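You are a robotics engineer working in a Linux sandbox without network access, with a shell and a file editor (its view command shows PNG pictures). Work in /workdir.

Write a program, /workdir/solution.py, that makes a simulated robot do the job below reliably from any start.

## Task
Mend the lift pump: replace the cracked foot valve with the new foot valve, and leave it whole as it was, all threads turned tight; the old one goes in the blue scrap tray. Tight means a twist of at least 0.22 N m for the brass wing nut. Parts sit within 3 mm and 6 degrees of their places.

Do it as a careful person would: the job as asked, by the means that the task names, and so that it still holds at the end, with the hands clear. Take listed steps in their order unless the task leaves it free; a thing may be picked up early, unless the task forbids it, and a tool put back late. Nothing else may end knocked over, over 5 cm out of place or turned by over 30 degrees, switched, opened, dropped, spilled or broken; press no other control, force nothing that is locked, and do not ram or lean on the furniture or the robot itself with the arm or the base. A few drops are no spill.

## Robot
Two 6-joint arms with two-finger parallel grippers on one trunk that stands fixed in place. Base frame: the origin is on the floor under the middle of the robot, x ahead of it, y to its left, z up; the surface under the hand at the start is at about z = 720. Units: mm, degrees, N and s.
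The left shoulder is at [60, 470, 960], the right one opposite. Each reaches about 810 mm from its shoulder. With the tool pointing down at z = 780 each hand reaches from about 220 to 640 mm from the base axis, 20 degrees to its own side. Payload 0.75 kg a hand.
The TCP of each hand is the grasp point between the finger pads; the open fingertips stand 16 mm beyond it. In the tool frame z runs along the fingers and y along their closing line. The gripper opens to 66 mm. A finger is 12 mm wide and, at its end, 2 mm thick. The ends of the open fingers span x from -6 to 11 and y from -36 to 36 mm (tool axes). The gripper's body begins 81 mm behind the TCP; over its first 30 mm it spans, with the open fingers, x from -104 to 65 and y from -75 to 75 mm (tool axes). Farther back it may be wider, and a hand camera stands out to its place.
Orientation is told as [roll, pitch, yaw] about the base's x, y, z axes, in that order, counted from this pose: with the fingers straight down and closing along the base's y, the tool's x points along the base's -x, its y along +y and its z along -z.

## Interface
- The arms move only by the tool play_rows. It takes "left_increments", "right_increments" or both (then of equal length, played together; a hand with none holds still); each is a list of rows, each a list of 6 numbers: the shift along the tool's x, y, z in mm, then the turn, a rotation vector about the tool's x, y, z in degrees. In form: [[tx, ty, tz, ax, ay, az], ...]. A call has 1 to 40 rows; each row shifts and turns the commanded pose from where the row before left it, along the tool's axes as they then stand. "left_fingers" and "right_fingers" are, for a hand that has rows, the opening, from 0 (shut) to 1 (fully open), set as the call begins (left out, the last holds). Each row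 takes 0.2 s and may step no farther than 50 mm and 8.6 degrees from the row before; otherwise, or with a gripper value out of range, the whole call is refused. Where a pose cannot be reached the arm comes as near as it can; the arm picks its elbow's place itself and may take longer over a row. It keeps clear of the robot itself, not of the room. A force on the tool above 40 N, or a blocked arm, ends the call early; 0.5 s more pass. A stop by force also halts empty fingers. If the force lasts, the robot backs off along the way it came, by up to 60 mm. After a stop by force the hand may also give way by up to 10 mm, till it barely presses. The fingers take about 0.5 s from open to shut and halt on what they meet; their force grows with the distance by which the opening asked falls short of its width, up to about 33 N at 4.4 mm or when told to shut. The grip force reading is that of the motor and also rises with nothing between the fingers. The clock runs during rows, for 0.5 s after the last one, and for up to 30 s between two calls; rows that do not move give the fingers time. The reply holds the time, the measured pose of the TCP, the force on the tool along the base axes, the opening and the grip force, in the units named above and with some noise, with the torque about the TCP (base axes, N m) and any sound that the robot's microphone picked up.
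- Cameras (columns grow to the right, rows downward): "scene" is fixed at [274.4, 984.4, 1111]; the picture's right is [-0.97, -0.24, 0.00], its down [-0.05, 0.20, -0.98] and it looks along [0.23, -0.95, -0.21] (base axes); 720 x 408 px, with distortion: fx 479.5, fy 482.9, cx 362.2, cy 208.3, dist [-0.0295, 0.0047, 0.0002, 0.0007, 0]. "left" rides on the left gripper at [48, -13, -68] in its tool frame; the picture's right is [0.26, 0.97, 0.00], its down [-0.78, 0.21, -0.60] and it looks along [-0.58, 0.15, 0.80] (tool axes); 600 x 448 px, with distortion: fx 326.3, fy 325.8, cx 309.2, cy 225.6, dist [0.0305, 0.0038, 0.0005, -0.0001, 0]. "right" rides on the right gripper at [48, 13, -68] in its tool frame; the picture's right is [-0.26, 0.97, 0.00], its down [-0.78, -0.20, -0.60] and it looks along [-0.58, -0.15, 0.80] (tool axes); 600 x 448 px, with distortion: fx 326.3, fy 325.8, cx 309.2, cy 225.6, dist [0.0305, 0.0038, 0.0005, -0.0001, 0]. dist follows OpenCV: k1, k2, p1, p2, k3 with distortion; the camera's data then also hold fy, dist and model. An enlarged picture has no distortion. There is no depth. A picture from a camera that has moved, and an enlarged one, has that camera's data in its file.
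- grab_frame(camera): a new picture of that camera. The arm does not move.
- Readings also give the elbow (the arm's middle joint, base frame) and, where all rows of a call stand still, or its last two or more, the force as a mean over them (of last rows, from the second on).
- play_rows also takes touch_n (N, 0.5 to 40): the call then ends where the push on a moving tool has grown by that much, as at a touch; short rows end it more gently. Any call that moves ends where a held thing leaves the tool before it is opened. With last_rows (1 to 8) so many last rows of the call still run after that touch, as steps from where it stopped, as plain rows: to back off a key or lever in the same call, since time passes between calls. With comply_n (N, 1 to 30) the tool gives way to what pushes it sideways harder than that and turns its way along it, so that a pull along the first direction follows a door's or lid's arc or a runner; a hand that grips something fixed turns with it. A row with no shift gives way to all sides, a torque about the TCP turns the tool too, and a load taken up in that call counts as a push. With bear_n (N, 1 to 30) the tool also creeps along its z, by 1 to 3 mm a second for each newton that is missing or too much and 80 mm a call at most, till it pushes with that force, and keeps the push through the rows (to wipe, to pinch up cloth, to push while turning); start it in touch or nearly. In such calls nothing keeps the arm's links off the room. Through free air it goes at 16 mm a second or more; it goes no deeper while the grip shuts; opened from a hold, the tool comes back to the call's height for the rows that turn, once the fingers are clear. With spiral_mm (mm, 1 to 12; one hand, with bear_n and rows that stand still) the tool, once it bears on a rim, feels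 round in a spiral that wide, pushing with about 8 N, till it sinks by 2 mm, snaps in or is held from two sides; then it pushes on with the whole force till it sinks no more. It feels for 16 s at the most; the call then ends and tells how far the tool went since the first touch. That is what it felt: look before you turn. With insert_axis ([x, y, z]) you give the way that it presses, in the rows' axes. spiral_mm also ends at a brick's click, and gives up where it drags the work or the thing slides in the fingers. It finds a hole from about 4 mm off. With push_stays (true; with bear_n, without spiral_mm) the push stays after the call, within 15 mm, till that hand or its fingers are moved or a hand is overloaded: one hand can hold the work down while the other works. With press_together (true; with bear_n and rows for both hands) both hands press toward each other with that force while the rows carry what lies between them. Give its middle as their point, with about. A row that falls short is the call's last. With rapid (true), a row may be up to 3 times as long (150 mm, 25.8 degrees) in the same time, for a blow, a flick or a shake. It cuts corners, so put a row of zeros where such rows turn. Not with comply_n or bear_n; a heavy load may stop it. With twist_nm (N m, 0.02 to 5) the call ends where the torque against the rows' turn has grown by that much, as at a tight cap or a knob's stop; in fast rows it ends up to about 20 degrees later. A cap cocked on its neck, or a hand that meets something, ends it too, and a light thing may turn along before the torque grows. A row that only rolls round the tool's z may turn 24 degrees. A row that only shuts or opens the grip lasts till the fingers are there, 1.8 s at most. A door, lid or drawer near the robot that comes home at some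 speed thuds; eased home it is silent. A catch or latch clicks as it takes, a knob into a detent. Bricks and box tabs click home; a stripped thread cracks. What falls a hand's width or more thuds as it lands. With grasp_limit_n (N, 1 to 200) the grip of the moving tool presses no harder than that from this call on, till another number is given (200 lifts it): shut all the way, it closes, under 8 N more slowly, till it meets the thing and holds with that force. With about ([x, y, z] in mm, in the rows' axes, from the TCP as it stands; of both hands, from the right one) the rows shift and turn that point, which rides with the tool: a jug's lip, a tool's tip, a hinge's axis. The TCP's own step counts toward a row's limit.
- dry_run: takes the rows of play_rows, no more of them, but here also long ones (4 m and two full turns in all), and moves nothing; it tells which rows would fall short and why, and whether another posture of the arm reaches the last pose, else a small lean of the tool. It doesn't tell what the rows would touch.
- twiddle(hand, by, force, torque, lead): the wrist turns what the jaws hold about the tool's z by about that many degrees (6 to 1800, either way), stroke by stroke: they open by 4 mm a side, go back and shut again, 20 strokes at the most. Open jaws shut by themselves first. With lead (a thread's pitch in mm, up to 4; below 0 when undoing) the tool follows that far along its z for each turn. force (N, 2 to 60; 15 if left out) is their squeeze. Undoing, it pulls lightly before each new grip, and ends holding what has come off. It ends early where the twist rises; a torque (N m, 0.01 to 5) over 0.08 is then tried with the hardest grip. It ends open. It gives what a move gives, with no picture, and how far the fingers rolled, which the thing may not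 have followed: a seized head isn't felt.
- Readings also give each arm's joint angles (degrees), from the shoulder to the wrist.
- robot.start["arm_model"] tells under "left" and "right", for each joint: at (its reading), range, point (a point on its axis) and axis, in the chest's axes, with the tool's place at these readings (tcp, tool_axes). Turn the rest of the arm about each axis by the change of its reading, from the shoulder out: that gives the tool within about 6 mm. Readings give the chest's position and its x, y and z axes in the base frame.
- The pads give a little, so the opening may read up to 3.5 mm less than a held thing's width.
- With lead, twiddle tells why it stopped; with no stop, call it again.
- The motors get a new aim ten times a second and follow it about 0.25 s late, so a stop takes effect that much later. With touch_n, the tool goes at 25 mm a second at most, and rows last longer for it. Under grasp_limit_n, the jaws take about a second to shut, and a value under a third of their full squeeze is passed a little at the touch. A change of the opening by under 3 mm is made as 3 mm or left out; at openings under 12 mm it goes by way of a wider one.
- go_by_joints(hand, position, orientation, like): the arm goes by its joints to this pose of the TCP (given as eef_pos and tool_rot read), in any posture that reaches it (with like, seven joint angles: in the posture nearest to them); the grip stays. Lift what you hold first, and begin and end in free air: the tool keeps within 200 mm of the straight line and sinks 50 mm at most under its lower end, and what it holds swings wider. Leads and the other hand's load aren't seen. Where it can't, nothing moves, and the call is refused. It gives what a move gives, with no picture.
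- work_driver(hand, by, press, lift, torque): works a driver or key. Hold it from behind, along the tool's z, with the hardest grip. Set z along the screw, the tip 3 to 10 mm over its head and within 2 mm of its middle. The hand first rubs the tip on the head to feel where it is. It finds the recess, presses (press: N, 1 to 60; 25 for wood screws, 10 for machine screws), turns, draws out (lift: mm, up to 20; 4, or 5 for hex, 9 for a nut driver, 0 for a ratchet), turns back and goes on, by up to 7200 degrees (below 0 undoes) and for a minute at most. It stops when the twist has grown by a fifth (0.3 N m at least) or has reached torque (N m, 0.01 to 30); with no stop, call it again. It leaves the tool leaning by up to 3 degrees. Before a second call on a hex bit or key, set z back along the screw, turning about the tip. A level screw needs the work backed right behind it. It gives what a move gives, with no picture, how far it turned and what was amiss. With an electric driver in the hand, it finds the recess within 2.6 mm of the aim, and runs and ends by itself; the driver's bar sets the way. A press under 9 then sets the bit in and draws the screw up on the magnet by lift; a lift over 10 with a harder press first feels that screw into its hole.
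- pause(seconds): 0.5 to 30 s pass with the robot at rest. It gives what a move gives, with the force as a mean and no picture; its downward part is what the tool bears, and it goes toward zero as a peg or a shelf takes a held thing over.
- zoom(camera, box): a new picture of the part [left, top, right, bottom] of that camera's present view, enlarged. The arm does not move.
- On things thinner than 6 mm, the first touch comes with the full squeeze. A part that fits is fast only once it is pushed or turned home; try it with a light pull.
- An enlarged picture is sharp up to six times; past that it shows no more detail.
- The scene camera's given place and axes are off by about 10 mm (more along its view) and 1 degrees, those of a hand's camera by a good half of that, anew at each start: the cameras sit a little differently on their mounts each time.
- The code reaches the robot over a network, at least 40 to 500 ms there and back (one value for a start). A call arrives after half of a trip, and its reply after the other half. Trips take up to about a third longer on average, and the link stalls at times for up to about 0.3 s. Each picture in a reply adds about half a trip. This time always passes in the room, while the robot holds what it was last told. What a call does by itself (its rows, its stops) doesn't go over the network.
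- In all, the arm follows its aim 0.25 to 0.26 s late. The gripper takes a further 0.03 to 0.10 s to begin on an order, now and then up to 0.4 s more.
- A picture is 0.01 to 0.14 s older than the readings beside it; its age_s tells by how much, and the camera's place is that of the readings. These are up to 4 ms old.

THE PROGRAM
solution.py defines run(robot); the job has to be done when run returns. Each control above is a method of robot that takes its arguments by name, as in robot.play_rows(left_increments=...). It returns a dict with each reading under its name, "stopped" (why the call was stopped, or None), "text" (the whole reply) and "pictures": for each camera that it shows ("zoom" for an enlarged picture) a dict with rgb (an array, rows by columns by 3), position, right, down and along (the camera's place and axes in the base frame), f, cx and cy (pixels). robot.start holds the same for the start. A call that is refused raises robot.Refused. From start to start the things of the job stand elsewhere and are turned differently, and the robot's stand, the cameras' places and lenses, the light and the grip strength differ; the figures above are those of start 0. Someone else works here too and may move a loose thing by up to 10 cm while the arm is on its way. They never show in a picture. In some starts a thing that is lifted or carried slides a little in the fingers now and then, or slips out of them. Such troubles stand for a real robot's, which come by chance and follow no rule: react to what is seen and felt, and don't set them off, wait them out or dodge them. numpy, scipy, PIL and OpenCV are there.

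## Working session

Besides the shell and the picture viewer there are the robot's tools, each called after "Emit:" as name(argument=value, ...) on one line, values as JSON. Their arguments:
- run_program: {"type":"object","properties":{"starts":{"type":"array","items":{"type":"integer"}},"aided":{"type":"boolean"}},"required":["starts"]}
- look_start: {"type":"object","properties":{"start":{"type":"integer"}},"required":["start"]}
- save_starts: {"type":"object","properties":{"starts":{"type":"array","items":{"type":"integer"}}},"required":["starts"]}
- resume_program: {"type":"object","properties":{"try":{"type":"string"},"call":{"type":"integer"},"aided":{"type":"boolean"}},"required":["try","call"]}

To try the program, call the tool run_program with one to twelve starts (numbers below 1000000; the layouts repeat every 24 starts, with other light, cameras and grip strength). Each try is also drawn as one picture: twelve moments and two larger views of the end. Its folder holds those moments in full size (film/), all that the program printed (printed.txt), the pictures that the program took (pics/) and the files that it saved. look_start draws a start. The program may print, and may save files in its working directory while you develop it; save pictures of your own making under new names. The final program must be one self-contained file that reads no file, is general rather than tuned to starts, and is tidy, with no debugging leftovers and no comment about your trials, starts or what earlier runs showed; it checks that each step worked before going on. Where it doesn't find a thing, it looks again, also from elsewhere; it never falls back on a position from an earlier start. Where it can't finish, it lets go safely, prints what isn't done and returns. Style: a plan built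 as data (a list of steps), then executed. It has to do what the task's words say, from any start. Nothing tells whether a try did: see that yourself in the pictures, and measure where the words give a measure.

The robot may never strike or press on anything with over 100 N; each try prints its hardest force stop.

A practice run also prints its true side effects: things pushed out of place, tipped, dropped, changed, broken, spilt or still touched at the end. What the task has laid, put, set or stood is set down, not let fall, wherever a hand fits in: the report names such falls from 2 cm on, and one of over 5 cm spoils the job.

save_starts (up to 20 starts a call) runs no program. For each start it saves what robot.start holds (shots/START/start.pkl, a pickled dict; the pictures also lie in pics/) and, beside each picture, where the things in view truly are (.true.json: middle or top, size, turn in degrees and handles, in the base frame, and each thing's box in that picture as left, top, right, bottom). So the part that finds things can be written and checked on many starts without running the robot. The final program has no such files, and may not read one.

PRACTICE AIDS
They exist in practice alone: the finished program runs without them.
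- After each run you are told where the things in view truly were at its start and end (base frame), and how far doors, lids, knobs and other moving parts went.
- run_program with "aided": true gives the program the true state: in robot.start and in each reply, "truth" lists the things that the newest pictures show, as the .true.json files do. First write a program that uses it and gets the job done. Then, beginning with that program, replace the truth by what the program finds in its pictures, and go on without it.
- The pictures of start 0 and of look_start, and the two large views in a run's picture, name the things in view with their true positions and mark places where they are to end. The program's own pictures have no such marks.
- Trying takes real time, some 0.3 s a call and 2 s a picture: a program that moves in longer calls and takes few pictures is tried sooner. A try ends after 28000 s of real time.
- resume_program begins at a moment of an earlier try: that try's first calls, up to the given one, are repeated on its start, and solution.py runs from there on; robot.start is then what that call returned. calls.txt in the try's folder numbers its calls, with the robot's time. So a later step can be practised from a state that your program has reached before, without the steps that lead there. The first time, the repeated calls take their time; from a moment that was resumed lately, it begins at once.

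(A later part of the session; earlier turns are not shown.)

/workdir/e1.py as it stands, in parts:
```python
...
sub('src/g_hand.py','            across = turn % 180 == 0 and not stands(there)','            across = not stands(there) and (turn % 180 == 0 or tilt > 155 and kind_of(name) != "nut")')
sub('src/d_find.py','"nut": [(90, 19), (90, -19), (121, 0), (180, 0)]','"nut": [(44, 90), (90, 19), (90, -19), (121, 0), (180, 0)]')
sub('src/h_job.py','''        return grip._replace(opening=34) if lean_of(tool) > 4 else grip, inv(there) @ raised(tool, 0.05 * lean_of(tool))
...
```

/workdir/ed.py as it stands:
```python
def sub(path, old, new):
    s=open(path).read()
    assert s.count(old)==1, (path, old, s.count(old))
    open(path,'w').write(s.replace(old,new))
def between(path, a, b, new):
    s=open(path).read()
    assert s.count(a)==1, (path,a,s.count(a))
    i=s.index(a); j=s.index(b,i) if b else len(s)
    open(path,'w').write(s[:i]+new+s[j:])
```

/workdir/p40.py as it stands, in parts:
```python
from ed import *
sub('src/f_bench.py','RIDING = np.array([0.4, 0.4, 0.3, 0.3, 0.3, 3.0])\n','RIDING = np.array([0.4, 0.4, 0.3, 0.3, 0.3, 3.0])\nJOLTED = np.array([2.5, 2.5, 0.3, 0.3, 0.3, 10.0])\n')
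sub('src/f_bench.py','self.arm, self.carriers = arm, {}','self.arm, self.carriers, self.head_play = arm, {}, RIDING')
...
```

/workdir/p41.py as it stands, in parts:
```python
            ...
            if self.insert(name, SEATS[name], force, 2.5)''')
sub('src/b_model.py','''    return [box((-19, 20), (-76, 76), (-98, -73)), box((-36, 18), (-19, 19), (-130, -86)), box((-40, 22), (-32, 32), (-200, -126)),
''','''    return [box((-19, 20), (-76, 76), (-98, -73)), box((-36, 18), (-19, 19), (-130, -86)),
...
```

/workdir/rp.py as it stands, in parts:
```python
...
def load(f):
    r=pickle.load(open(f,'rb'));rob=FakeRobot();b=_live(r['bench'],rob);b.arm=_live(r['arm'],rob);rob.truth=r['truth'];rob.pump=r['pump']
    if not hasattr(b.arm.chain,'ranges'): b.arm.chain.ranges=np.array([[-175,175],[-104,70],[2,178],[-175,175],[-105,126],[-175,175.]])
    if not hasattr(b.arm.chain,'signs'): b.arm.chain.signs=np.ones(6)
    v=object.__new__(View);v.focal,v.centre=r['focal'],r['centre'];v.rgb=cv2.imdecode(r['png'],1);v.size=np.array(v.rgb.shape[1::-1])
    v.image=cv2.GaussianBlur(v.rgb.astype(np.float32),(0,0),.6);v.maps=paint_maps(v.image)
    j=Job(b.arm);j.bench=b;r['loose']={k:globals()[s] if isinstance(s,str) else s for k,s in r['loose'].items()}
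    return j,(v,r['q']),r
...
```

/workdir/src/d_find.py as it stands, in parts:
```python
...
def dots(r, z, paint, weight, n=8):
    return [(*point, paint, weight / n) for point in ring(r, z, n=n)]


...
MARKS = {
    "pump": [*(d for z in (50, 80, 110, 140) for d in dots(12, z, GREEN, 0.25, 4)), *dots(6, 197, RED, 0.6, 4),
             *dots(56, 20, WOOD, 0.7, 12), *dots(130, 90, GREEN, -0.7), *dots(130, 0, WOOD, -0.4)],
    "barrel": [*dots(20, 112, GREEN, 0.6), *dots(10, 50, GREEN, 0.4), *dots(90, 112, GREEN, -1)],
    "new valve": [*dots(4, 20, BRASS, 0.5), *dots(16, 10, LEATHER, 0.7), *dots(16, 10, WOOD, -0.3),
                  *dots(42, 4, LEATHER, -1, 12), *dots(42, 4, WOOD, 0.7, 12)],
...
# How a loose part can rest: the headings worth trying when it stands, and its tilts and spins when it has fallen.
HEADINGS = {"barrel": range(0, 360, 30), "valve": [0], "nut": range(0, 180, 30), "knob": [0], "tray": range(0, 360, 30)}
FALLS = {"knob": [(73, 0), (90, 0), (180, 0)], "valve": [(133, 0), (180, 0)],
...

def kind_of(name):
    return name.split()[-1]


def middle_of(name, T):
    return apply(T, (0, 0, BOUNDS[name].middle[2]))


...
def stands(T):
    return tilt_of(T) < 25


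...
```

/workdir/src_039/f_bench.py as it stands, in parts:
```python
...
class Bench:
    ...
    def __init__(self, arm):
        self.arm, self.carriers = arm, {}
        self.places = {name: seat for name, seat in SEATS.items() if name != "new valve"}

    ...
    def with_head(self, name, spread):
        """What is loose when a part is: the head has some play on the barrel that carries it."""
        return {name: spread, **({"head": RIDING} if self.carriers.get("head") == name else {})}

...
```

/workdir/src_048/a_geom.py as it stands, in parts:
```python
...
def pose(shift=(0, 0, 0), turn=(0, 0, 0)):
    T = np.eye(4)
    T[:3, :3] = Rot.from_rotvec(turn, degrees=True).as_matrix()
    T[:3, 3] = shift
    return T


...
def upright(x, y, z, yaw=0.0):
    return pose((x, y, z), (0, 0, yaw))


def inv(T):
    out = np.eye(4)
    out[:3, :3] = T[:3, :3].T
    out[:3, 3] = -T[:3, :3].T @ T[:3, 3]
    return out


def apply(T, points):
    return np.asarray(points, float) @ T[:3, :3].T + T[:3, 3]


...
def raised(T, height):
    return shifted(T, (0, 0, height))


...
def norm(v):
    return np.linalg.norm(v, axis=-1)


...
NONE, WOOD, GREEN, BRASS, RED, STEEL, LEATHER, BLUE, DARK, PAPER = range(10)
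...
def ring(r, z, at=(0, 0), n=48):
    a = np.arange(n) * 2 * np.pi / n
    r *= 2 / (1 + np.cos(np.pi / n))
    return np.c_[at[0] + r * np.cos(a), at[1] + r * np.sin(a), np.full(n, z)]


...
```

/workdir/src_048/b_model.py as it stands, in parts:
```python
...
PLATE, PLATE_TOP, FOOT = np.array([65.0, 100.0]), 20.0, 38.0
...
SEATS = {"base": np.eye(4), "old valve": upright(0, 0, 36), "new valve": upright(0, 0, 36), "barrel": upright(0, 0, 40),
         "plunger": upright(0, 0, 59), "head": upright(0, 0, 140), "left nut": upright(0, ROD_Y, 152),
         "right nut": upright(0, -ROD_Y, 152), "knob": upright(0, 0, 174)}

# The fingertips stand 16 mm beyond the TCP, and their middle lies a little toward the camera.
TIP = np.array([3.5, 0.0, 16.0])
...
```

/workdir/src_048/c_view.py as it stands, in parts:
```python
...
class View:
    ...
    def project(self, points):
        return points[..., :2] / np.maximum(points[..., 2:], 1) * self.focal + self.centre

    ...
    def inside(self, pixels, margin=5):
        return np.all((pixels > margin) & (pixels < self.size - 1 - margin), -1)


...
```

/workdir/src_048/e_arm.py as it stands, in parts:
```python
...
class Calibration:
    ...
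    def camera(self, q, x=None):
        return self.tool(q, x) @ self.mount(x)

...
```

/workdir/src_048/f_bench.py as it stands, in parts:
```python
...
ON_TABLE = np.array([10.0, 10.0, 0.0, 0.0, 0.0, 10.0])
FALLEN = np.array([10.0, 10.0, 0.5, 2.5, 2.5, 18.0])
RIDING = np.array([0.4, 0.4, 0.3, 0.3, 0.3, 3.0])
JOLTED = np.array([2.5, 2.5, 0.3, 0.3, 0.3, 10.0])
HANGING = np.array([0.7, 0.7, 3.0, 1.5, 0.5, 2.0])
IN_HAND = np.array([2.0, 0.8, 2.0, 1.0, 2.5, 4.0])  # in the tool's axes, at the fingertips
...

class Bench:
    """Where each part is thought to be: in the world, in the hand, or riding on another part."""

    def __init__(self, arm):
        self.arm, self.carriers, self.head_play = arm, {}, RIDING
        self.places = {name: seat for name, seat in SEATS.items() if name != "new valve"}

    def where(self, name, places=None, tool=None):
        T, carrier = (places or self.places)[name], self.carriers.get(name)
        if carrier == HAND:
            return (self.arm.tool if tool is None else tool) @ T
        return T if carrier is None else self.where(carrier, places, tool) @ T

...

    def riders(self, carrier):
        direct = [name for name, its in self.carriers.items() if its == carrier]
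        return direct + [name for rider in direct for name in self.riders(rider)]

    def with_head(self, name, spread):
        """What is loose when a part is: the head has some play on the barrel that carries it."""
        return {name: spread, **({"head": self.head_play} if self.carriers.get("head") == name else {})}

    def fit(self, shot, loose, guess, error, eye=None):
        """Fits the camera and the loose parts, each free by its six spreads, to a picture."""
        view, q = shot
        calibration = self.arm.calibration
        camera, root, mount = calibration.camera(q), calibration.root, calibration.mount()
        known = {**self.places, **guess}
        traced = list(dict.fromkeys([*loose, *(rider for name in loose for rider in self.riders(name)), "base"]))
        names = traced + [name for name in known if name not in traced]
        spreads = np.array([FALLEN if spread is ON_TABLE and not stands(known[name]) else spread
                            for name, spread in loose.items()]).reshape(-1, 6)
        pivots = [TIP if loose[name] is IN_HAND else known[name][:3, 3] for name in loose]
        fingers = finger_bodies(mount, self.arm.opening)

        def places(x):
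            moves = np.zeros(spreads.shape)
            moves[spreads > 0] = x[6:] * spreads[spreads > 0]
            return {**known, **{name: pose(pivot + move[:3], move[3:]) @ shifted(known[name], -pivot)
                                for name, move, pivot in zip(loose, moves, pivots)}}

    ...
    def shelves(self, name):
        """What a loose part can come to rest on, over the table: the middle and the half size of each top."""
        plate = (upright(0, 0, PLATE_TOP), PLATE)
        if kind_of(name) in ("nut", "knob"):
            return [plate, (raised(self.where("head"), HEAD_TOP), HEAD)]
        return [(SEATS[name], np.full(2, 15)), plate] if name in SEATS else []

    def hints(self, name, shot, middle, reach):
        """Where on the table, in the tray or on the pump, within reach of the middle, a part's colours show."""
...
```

```bash
cd /workdir && cp -r src src_049
python - <<'E'
from ed import *
sub('src/d_find.py','''    "new valve": [*dots(4, 20, BRASS''','''    "head": [*dots(9, 24, BRASS, 0.5), *dots(22, 12, GREEN, 0.7), *dots(85, 6, GREEN, -1, 12)],
    "new valve": [*dots(4, 20, BRASS''')
between('src/d_find.py','HEADINGS = {','\n\ndef kind_of','''HEADINGS = {"barrel": range(0, 360, 30), "head": range(0, 180, 30), "valve": [0], "nut": range(0, 180, 30), "knob": [0],
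            "tray": range(0, 360, 30)}
FALLS = {"knob": [(73, 0), (90, 0), (180, 0)], "valve": [(133, 0), (180, 0)], "barrel": [(90, 92), (90, -92)],
         "nut": [(44, 90), (90, 19), (90, -19), (121, 0), (180, 0)]}

# Poses in the barrel's frame that the plunger, which can tip about its piston, and the head on its rod may have.
TIPPINGS = [np.eye(4), *(pose((0, 0, 30), turn) @ upright(0, 0, -30) for turn in ring(12, 0, n=6))]
PERCHES = {"plunger": [T @ ON_BARREL["plunger"] for T in TIPPINGS],
           "head": [T @ upright(0, 0, 7, yaw) @ ON_BARREL["head"] for T in TIPPINGS for yaw in HEADINGS["head"]]}
''')
sub('src/b_model.py','''"knob": upright(0, 0, 174)}
''','''"knob": upright(0, 0, 174)}
ON_BARREL = {name: inv(SEATS["barrel"]) @ SEATS[name] for name in ("head", "plunger")}
''')
sub('src/f_bench.py','''JOLTED = np.array([2.5, 2.5, 0.3, 0.3, 0.3, 10.0])
''','''PROPPED = np.array([10.0, 10.0, 2.0, 4.0, 4.0, 15.0])
PERCHED = {"head": np.array([5.0, 5.0, 4.0, 3.0, 3.0, 12.0]), "plunger": np.array([1.0, 1.0, 4.0, 4.0, 4.0, 0.0])}
''')
sub('src/f_bench.py','''class Bench:
''','''def play_of(name, T):
    """How far a loose part may be from the way it is thought to rest."""
    if name == "barrel" and T[2, 3] > 10:
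        return PROPPED
    return ON_TABLE if stands(T) else FALLEN


class Bench:
''')
sub('src/f_bench.py','''        self.arm, self.carriers, self.head_play = arm, {}, RIDING''','''        self.arm, self.carriers = arm, {}''')
sub('src/f_bench.py','''{"head": self.head_play}''','''{"head": RIDING}''')
sub('src/f_bench.py','''        spreads = np.array([FALLEN if spread is ON_TABLE and not stands(known[name]) else spread''','''        spreads = np.array([play_of(name, known[name]) if spread is ON_TABLE else spread''')
sub('src/f_bench.py','''    def riders(self, carrier):''','''    def forget(self, *names):
        for name in names:
            self.places.pop(name, None)
            self.carriers.pop(name, None)

    def riders(self, carrier):''')
sub('src/f_bench.py','''        return [(SEATS[name], np.full(2, 15)), plate] if name in SEATS else []''','''        if name == "barrel":
            return [(raised(SEATS[name], 6), np.full(2, FOOT))]
        return [(SEATS[name], np.full(2, 15)), plate] if name in SEATS else []''')
E
sed -i '/^Bench.head_play=RIDING/d' hooks.py; ./mk.sh
cat > x5.py <<'E'
from rp import *
# compare marks for the barrel, lying and standing
A={'old':MARKS['barrel'],
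 'a':[*dots(10,45,GREEN,0.4),*dots(32,45,GREEN,0.6,12),*dots(115,45,GREEN,-1,12)],
 'b':[*dots(10,45,GREEN,0.3),*dots(28,45,GREEN,0.4,12),*dots(46,45,GREEN,0.5,16),*dots(115,45,GREEN,-1,12)],
 'c':[*dots(15,45,GREEN,0.3),*dots(35,45,GREEN,0.4,16),*dots(55,45,GREEN,0.5,24),*dots(130,45,GREEN,-1,12)],
 'd':[*dots(20,85,GREEN,0.3),*dots(20,15,GREEN,0.3),*dots(40,45,GREEN,0.5,16),*dots(130,45,GREEN,-1,12)]}
def cases():
    seen=set()
    for f in sorted(glob.glob('runs/049_start1014/look03[0-3]*.pkl')):
        n=f.split('look')[1][:4]
        if n in seen: continue
        seen.add(n);j,shot,r=load(f);yield f,j,shot,np.array([-152,-52,28.])
    for d in sorted(glob.glob('runs/04[67]_*'))[:14]:
        for f in sorted(glob.glob(d+'/look*.pkl')):
            r=pickle.load(open(f,'rb'))
            if r['loose'].get('barrel') is not None and isinstance(r['loose']['barrel'],str) and r['loose']['barrel']=='ON_TABLE':
                j,shot,r=load(f);yield f,j,shot,middle_of('barrel',j.bench.where('barrel'))
                if '72' not in d: break
for f,j,shot,P in cases():
    px=shot[0].project(apply(inv(j.arm.calibration.camera(shot[1])),P))
    if not shot[0].inside(px,10): continue
    j.bench.forget('head','plunger');o=[]
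    for k,m in A.items():
        MARKS['barrel']=m;h=j.bench.hints('barrel',shot,P[:2],330);o.append(f"{k} {[round(norm(p[:2]-P[:2])) for p in h]}")
    print(f[5:],px.astype(int),*o)
E
python x5.py
```

```text
049_start1014/look0305_50.pkl [274 119] old [35] a [8, 39] b [7, 24] c [18] d [6]
049_start1014/look0307_51.pkl [274 239] old [75, 17, 23] a [45] b [39] c [33, 43] d [54, 67]
049_start1014/look0309_54.pkl [275 230] old [71, 13, 30] a [45] b [39] c [30] d [41, 68]
049_start1014/look0311_57.pkl [161 206] old [25, 53] a [26, 37, 56] b [24] c [24] d [30, 59, 12]
049_start1014/look0313_60.pkl [249 153] old [33, 22] a [13, 42] b [13, 27] c [21] d [13, 36]
049_start1014/look0315_62.pkl [388 210] old [81] a [45, 46] b [39, 58] c [47, 42] d [45, 45]
049_start1014/look0327_67.pkl [296 189] old [43, 69, 321] a [15, 45, 39] b [13, 27] c [28] d [20, 43, 31]
049_start1014/look0329_70.pkl [220 141] old [38, 54] a [15] b [26, 11] c [22, 9] d [41, 22]
049_start1014/look0331_71.pkl [286 187] old [37, 48, 32] a [15, 39] b [13, 24] c [15, 16] d [28, 31, 47]
049_start1014/look0333_74.pkl [366 118] old [38] a [15, 42] b [11, 27] c [16, 13] d [19]
049_start1014/look0339_78.pkl [219 290] old [111, 108, 84] a [39, 35, 43] b [22, 31, 43] c [20, 56] d [11, 9, 30]
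046_start271/look0491_76.pkl [297  78] old [4, 35, 90] a [34, 7, 75] b [30, 4, 63] c [22, 90] d [24, 44, 133]
046_start67/look0286_52.pkl [286 108] old [4, 39, 91] a [7, 36, 69] b [4, 65, 126] c [19, 142] d [0, 67, 101]
046_start69/look0440_68.pkl [317  81] old [9, 34, 34] a [23, 80, 27] b [26, 20, 70] c [22, 27, 57] d [23, 59, 73]
046_start70/look0348_51.pkl [313 109] old [3, 43, 32] a [7, 21, 31] b [19, 13, 22] c [12, 26, 74] d [32, 70, 146]
046_start72/look0310_51.pkl [292 113] old [7, 42, 113] a [30, 3, 24] b [3, 26, 28] c [15, 23] d [15, 68, 148]
046_start72/look0377_71.pkl [311 105] old [4, 34, 300] a [3, 28, 318] b [3, 312, 322] c [18, 20, 315] d [13, 42, 332]
046_start72/look0380_72.pkl [303 113] old [4, 34, 294] a [24, 28, 41] b [16, 306, 313] c [6, 306] d [13, 49, 331]
046_start72/look0391_74.pkl [257 243] old [39, 223, 197] a [40, 7, 389] b [38, 374, 357] c [35, 17, 361] d [21, 7, 364]
046_start72/look0393_75.pkl [280 174] old [4, 325, 40] a [12, 19, 374] b [22, 376] c [32, 373, 366] d [23, 364, 90]
046_start72/look0395_76.pkl [281 176] old [3, 30, 196] a [12, 337, 92] b [11, 334, 337] c [336, 16] d [20, 0, 284]
046_start72/look0397_77.pkl [304  96] old [8, 35, 39] a [18, 321, 325] b [16, 312, 325] c [17, 309, 319] d [25, 332, 330]
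046_start72/look0400_78.pkl [302 117] old [4, 32, 38] a [28, 313, 311] b [9, 310] c [3, 24, 306] d [13, 45, 332]
046_start73/look0304_51.pkl [309 110] old [3, 41, 34] a [6, 19, 94] b [19, 6] c [9] d [23, 68, 142]
046_start74/look0318_51.pkl [297 117] old [3, 42, 113] a [30, 3, 24] b [4, 30, 24] c [15, 23] d [30, 71, 104]
046_start75/look0322_51.pkl [314 118] old [3, 40, 115] a [3, 48, 104] b [3, 108, 137] c [17, 100] d [9, 32, 73]
046_start76/look0343_52.pkl [302  99] old [7, 43, 109] a [6, 21, 75] b [21, 28, 6] c [23] d [22, 67, 98]
046_start77/look0298_51.pkl [327 119] old [0, 44, 115] a [3, 23, 21] b [24, 4, 132] c [16, 30] d [36, 17, 28]
046_start78/look0323_51.pkl [309 114] old [3, 42, 107] a [16, 3, 93] b [16, 6] c [9] d [15, 76, 144]
046_start80/look0294_51.pkl [309  92] old [7, 44, 84] a [19, 15, 72] b [15, 21, 72] c [25] d [18, 87]
047_start295/look0458_74.pkl [308  87] old [3, 38, 90] a [34, 6, 72] b [9, 31] c [16] d [15, 47, 124]
047_start81/look0285_51.pkl [310  91] old [8, 87] a [19, 17, 73] b [13, 12, 73] c [25, 26, 64] d [21, 62, 69]
```

```bash
cd /workdir && ls && wc -l src/*.py && diff -r src src_049 | head -150
```

```text
__pycache__
base.py
build.sh
cams0.pkl
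dev.py
dimfit.py
dims.py
e1.py
e2.py
ed.py
final_048.py
fl.py
hooks.py
kin.py
lg.sh
lib.py
ln.sh
mk.sh
model.py
mont.py
mv.py
old_arm.py
old_work.py
p40.py
p41.py
p42.py
p43.py
pics
plan.py
plot.py
pm.py
rp.py
runs
scen.py
shots
sl.py
sm.sh
smoke.py
solution.py
src
src_026
src_030
src_033
src_035b
src_036
src_039
src_046
src_048
src_049
st.sh
start0
t1.py
t10.py
t11.py
t12.py
t2.py
t3.py
t4.py
t5.py
t6.py
t7.py
t8.py
t9.py
tab.py
tr.py
v
vis.py
w1.py
w2.py
w3.py
w4.py
w5.py
w6.py
w7.py
x1.py
x2.py
x3.py
x4.py
x5.py
x6.py
y1.py
y2.py
y3.py
z1.py
z2.py
z3.py
z4.py
z5.py
z6.py
z7.py
z8.py
z9.py
  191 src/a_geom.py
  110 src/b_model.py
  170 src/c_view.py
  122 src/d_find.py
  331 src/e_arm.py
  206 src/f_bench.py
  441 src/g_hand.py
  453 src/h_job.py
 2024 total
diff -r src/b_model.py src_049/b_model.py
76d75
< ON_BARREL = {name: inv(SEATS["barrel"]) @ SEATS[name] for name in ("head", "plunger")}
diff -r src/d_find.py src_049/d_find.py
14d13
<     "head": [*dots(9, 24, BRASS, 0.5), *dots(22, 12, GREEN, 0.7), *dots(85, 6, GREEN, -1, 12)],
24,26c23,24
< HEADINGS = {"barrel": range(0, 360, 30), "head": range(0, 180, 30), "valve": [0], "nut": range(0, 180, 30), "knob": [0],
<             "tray": range(0, 360, 30)}
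< FALLS = {"knob": [(73, 0), (90, 0), (180, 0)], "valve": [(133, 0), (180, 0)], "barrel": [(90, 92), (90, -92)],
---
> HEADINGS = {"barrel": range(0, 360, 30), "valve": [0], "nut": range(0, 180, 30), "knob": [0], "tray": range(0, 360, 30)}
> FALLS = {"knob": [(73, 0), (90, 0), (180, 0)], "valve": [(133, 0), (180, 0)],
28,32d25
< 
< # Poses in the barrel's frame that the plunger, which can tip about its piston, and the head on its rod may have.
< TIPPINGS = [np.eye(4), *(pose((0, 0, 30), turn) @ upright(0, 0, -30) for turn in ring(12, 0, n=6))]
< PERCHES = {"plunger": [T @ ON_BARREL["plunger"] for T in TIPPINGS],
<            "head": [T @ upright(0, 0, 7, yaw) @ ON_BARREL["head"] for T in TIPPINGS for yaw in HEADINGS["head"]]}
diff -r src/f_bench.py src_049/f_bench.py
13,14c13
< PROPPED = np.array([10.0, 10.0, 2.0, 4.0, 4.0, 15.0])
< PERCHED = {"head": np.array([5.0, 5.0, 4.0, 3.0, 3.0, 12.0]), "plunger": np.array([1.0, 1.0, 4.0, 4.0, 4.0, 0.0])}
---
> JOLTED = np.array([2.5, 2.5, 0.3, 0.3, 0.3, 10.0])
25,31d23
< def play_of(name, T):
<     """How far a loose part may be from the way it is thought to rest."""
<     if name == "barrel" and T[2, 3] > 10:
<         return PROPPED
<     return ON_TABLE if stands(T) else FALLEN
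< 
< 
36c28
<         self.arm, self.carriers = arm, {}
---
>         self.arm, self.carriers, self.head_play = arm, {}, RIDING
50,54d41
<     def forget(self, *names):
<         for name in names:
<             self.places.pop(name, None)
<             self.carriers.pop(name, None)
< 
61c48
<         return {name: spread, **({"head": RIDING} if self.carriers.get("head") == name else {})}
---
>         return {name: spread, **({"head": self.head_play} if self.carriers.get("head") == name else {})}
71c58
<         spreads = np.array([play_of(name, known[name]) if spread is ON_TABLE else spread
---
>         spreads = np.array([FALLEN if spread is ON_TABLE and not stands(known[name]) else spread
145,146d131
<         if name == "barrel":
<             return [(raised(SEATS[name], 6), np.full(2, FOOT))]
```

```bash
cd /workdir && cat src/a_geom.py src/b_model.py
```

```text
import re
from typing import NamedTuple

import cv2
import numpy as np
from scipy.spatial import ConvexHull
from scipy.spatial.transform import Rotation as Rot

# ---------------------------------------------------------------- poses (4 x 4; mm and degrees)

DOWN = np.diag([-1.0, 1.0, -1.0, 1.0])


def pose(shift=(0, 0, 0), turn=(0, 0, 0)):
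    T = np.eye(4)
    T[:3, :3] = Rot.from_rotvec(turn, degrees=True).as_matrix()
    T[:3, 3] = shift
    return T


def nudge(x):
    return pose(x[:3], x[3:6])


def upright(x, y, z, yaw=0.0):
    return pose((x, y, z), (0, 0, yaw))


def inv(T):
    out = np.eye(4)
    out[:3, :3] = T[:3, :3].T
    out[:3, 3] = -T[:3, :3].T @ T[:3, 3]
    return out


def apply(T, points):
    return np.asarray(points, float) @ T[:3, :3].T + T[:3, 3]


def turn_of(T):
    return Rot.from_matrix(T[:3, :3]).as_rotvec(degrees=True)


def six(T):
    return np.r_[T[:3, 3], turn_of(T)]


def yaw_of(T):
    """Heading of the y axis, counted from the world's y; good for parts and for the tool."""
    return np.degrees(np.arctan2(-T[0, 1], T[1, 1]))


def lean_of(T):
    return np.degrees(np.arccos(min(1.0, abs(T[2, 2]))))


def leans(T):
    return lean_of(T) > 4


def swing_of(T):
    """The turn that leans the tool from straight down to this pose."""
    axis = np.cross((0, 0, -1), T[:3, 2])
    return axis * lean_of(T) / (norm(axis) + 1e-12)


def tilt_of(T):
    return np.degrees(np.arccos(np.clip(T[2, 2], -1, 1)))


def wrap(angle, period=360.0):
    return (angle + period / 2) % period - period / 2


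def shifted(T, shift):
    return pose(shift) @ T


def raised(T, height):
    return shifted(T, (0, 0, height))


def gap(T, goal):
    return np.r_[goal[:3, 3] - T[:3, 3], turn_of(goal @ inv(T))]


def norm(v):
    return np.linalg.norm(v, axis=-1)


def ramp(x, low, high):
    return np.clip((x - low) / (high - low), 0, 1)


# ---------------------------------------------------------------- shapes

NONE, WOOD, GREEN, BRASS, RED, STEEL, LEATHER, BLUE, DARK, PAPER = range(10)
GREYS = (NONE, STEEL, PAPER)


class Hull:
    """A convex lump of one paint. One painted NONE is a hole in the other lumps of its part."""

    def __init__(self, points, paint, traced=True):
        self.points, self.paint, self.traced = np.asarray(points, float), paint, traced
        hull = ConvexHull(self.points)
        planes, face = np.unique(np.round(hull.equations, 5) + 0.0, axis=0, return_inverse=True)
        self.normals, self.offsets = planes[:, :3], -planes[:, 3]
        self.middle = (self.points.min(0) + self.points.max(0)) / 2
        self.radius = norm(self.points - self.middle).max()
        edges = np.array([(*np.delete(hull.simplices[i], k), face[i], face[j])
                          for i, near in enumerate(hull.neighbors) for k, j in enumerate(near) if j > i])
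        bend = np.sum(self.normals[edges[:, 2]] * self.normals[edges[:, 3]], 1)
        self.edges, self.sharp = edges[bend < 0.99999], bend[bend < 0.99999] < 0.8

    def span(self, eye, rays):
        """Distances at which unit rays from the eye enter and leave."""
        enter, leave = np.full(len(rays), np.inf), np.full(len(rays), -np.inf)
        to = self.middle - eye
        near = np.nonzero(to @ to - (rays @ to) ** 2 < self.radius ** 2)[0]
        slope = rays[near] @ self.normals.T
        t = (self.offsets - self.normals @ eye) / np.where(np.abs(slope) < 1e-12, 1e-12, slope)
        enter[near] = np.where(slope < 0, t, 0).max(1, initial=0)
        leave[near] = np.where(slope >= 0, t, 1e9).min(1, initial=1e9)
        return enter, leave

    def distance(self, points):
        """How far, at the least, the nearest of the points lies outside."""
        near = points[norm(points - self.middle) < self.radius + 40]
        return (near @ self.normals.T - self.offsets).max(1).min(initial=40.0)

    def outline(self, eye):
        """The edges that can show as lines from the eye, as pairs of point numbers."""
        front = (self.normals @ eye > self.offsets)[self.edges[:, 2:]]
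        shown = (front[:, 0] != front[:, 1]) | (self.sharp & (front[:, 0] | (self.paint == NONE)))
        return self.edges[shown, :2]


def ring(r, z, at=(0, 0), n=48):
    a = np.arange(n) * 2 * np.pi / n
    r *= 2 / (1 + np.cos(np.pi / n))
    return np.c_[at[0] + r * np.cos(a), at[1] + r * np.sin(a), np.full(n, z)]


def turned(profile, paint, at=(0, 0), n=48, traced=True):
    return Hull(np.vstack([ring(r, z, at, n) for r, z in profile]), paint, traced)


def drum(r, z0, z1, paint, at=(0, 0), n=48, traced=True):
    return turned([(r, z0), (r, z1)], paint, at, n, traced)


def prism(corners, z0, z1, paint, traced=True):
    return Hull([(x, y, z) for x, y in corners for z in (z0, z1)], paint, traced)


def box(xs, ys, zs, paint=DARK, traced=True):
    return prism([(x, y) for x in xs for y in ys], *zs, paint, traced)


def rounded(half_x, half_y, r, z):
    return np.vstack([ring(r, z, (sx * (half_x - r), sy * (half_y - r)), 16) for sx in (1, -1) for sy in (1, -1)])


def pipe(a, b, r, paint, traced=True):
    R = Rot.align_vectors([np.subtract(b, a)], [[0, 0, 1]])[0].as_matrix()
    return Hull(np.vstack([ring(r, 0, n=24) @ R.T + end for end in (a, b)]), paint, traced)


def skin(hulls):
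    """Points a few mm apart along the edges of a shape."""
    points = np.vstack([np.linspace(a, b, 2 + int(norm(a - b) / 4))
                        for h in hulls if h.paint != NONE for a, b in h.points[h.edges[:, :2]]])
    return points[np.unique(np.round(points / 4), axis=0, return_index=True)[1]]


def cast(bodies, rays):
    """Depth, paint and body number of the first hit of each ray; bodies are (hulls, pose in the camera)."""
    depth, paint, who = np.full(len(rays), np.inf), np.zeros(len(rays), int), np.full(len(rays), -1)
    for i, (hulls, T) in enumerate(bodies):
        eye, local = inv(T)[:3, 3], rays @ T[:3, :3]
        holes = [h.span(eye, local) for h in hulls if h.paint == NONE]
        for h in hulls:
            if h.paint == NONE:
                continue
            enter, leave = h.span(eye, local)
            for hole_in, hole_out in holes + holes[-2::-1]:
                enter = np.where((hole_in <= enter + 0.05) & (enter < hole_out), hole_out, enter)
            hit = (enter < leave - 0.05) & (enter < depth)
            depth[hit], paint[hit], who[hit] = enter[hit], h.paint, i
    return depth, paint, who


# ---------------------------------------------------------------- the pump's parts
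# The world frame is the pump's: origin on the table under its axis, the spout toward -x, the tie rods on y.
# A part's own origin is the middle of its underside.

TABLE_Z = 720.0
ROD_Y, ROD_TOP, PLUNGER_STROKE = 52.0, 162.0, 59.0
PITCH, THREAD_TOP = 1.25, 159.4
PLATE, PLATE_TOP, FOOT = np.array([65.0, 100.0]), 20.0, 38.0
HEAD, HEAD_TOP = np.array([29.0, 65.0]), 12.0
TRAY, TRAY_FLOOR = np.array([47.0, 62.0]), 4.0
SIDES = (1, -1)


def base_shape():
    """The wooden plate with its label, the foot with its inlet pipe, and the tie rods on their lugs."""
    plate = [(sx * (PLATE[0] - chamfer), sy * (PLATE[1] - chamfer), z) for sx in SIDES for sy in SIDES
             for chamfer, z in ((0, 0), (0, PLATE_TOP - 1.5), (1.5, PLATE_TOP))]
    lugs = [np.vstack([ring(9, z, (0, side * ROD_Y), 24) for z in (20, 32)]
                      + [(x, side * 28, z) for x in (-22, 22) for z in (20, 32)]) for side in SIDES]
    return [Hull(plate, WOOD), box((-63.3, -41), (-50.3, 10), (19, 20.1), PAPER),
            drum(FOOT, 20, 48.5, GREEN), drum(29.5, 36, 48.5, NONE), pipe((35, 0, 30), (85, 0, 30), 7, BRASS, traced=False),
            *[Hull(lug, GREEN, traced=False) for lug in lugs],
            *[turned([(3.9, 32), (3.9, ROD_TOP - 0.3), (3.6, ROD_TOP)], STEEL, (0, side * ROD_Y), 24) for side in SIDES]]


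def valve_shape(disc, boss):
    return [drum(27, 0, 4, disc), turned([(11, 4), (11, 21.5), (9.5, 23)], boss, n=32)]


def barrel_shape():
    elbow = pose((-52.1, 0, 61.3))
    spout = [apply(elbow @ pose(turn=(0, -bend - 90, 0)), ring(7.85, on, (10.3, 0), 24))
             for bend, on in ((0, -26.1), (0, 0), (30, 0), (60, 0), (60, 14))]
    return [drum(28, 0, 100, GREEN), drum(23, 0, 100, NONE), pipe((-26, 0, 71.6), (-32.5, 0, 71.6), 9.2, GREEN),
            *[Hull(np.vstack(pair), GREEN) for pair in zip(spout, spout[1:])]]


def head_shape():
    web = [(-8, -ROD_Y), (8, -ROD_Y), (28.2, 0), (8, ROD_Y), (-8, ROD_Y), (-28.2, 0)]
    return [drum(28.8, 0, 12, GREEN), *[drum(12.9, 0, 12, GREEN, (0, side * ROD_Y), 32) for side in SIDES],
            prism(web, 0.6, 11.4, GREEN), drum(12.9, 12, 24, BRASS, n=32), drum(5.7, 0, 24, NONE, n=24),
            *[drum(4.5, 0, 12, NONE, (0, side * ROD_Y), 24) for side in SIDES]]


def nut_shape():
    wing = [(8, 2), (8, 12), (12.4, 25), (19.6, 25), (22, 17.8), (18.1, 10), (12, 2)]
    return [drum(9.45, 0, 12.9, BRASS, n=32), drum(4.2, 0, 12.9, NONE, n=24),
            *[Hull([(x, side * y, z) for x in (-2.2, 2.2) for y, z in wing], BRASS) for side in SIDES]]


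def tray_shape():
    label = box((-50.2, -49), (-36, 36), (2, 25), PAPER)
    return [Hull(np.vstack([rounded(*TRAY, 11, 0), *(rounded(*TRAY + 3, 14, z) for z in (4, 28))]), BLUE),
            Hull(np.vstack([rounded(*TRAY, 11, z) for z in (TRAY_FLOOR, 28)]), NONE), label]


SHAPES = {
    "base": base_shape(),
    "old valve": valve_shape(DARK, GREEN),
    "new valve": valve_shape(LEATHER, BRASS),
    "barrel": barrel_shape(),
    "plunger": [drum(22.5, 0, 22, LEATHER), turned([(5, 22), (5, 129.5), (3.5, 131)], STEEL, n=24)],
    "head": head_shape(),
    "left nut": nut_shape(),
    "right nut": nut_shape(),
    "knob": [drum(11.9, 0, 16, RED), turned([(11.9, 16), (17.9, 19.5), (17.9, 31.2), (10.6, 37)], RED)],
    "tray": tray_shape(),
}
SKINS = {name: skin(hulls) for name, hulls in SHAPES.items()}
BOUNDS = {name: box(*zip(points.min(0), points.max(0))) for name, points in SKINS.items()}
SEATS = {"base": np.eye(4), "old valve": upright(0, 0, 36), "new valve": upright(0, 0, 36), "barrel": upright(0, 0, 40),
         "plunger": upright(0, 0, 59), "head": upright(0, 0, 140), "left nut": upright(0, ROD_Y, 152),
         "right nut": upright(0, -ROD_Y, 152), "knob": upright(0, 0, 174)}
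ON_BARREL = {name: inv(SEATS["barrel"]) @ SEATS[name] for name in ("head", "plunger")}

# The fingertips stand 16 mm beyond the TCP, and their middle lies a little toward the camera.
TIP = np.array([3.5, 0.0, 16.0])
FULL_OPENING = 66.0


def finger_shape(side):
    def section(up):
        return [(x, side * y, 16 - up) for x in (-1.44 - 0.37 * up, 8.46 + 0.2 * up)
                for y in (-0.2 + 0.1 * up, 1.6 + 0.43 * up)]
    knuckle = [(14 + 15 * np.cos(a), side * y, -47 + 15 * np.sin(a))
               for a in np.arange(12) * np.pi / 6 for y in (8, 25)]
    return [Hull(section(0) + section(48), DARK),
            Hull(knuckle + section(48) + [(-30, side * 8, -55), (-30, side * 28, -55)], DARK, traced=False),
            box((-16, 21), (side * 8, side * 28), (-75, -58), traced=False)]


FINGERS = {side: finger_shape(side) for side in SIDES}


def hand_shape(camera_side):
    """The hand behind its fingers: rail, motor, wrist, a bracket with its housing, and the camera on its stalk."""
    return [box((-19, 20), (-76, 76), (-98, -73)), box((-36, 18), (-19, 19), (-130, -86)),
            box((-40, 22), (-32, 32), (-200, -126)),
            Hull([(x, y, z) for x, z in ((-36, -86), (-72, -113), (-72, -135), (-36, -135)) for y in (-17, 17)], DARK),
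            Hull([(x, y, z) for x, z in ((-68, -113), (-106, -94), (-122, -118), (-80, -138)) for y in (-25, 25)], DARK),
            box((20, 66), (3 * camera_side, 23 * camera_side), (-97, -74))]


HANDS = {"left": hand_shape(-1), "right": hand_shape(1)}


def finger_bodies(mount, opening):
    return [(FINGERS[s], inv(mount) @ pose((0, s * opening / 2, 0))) for s in SIDES]
```

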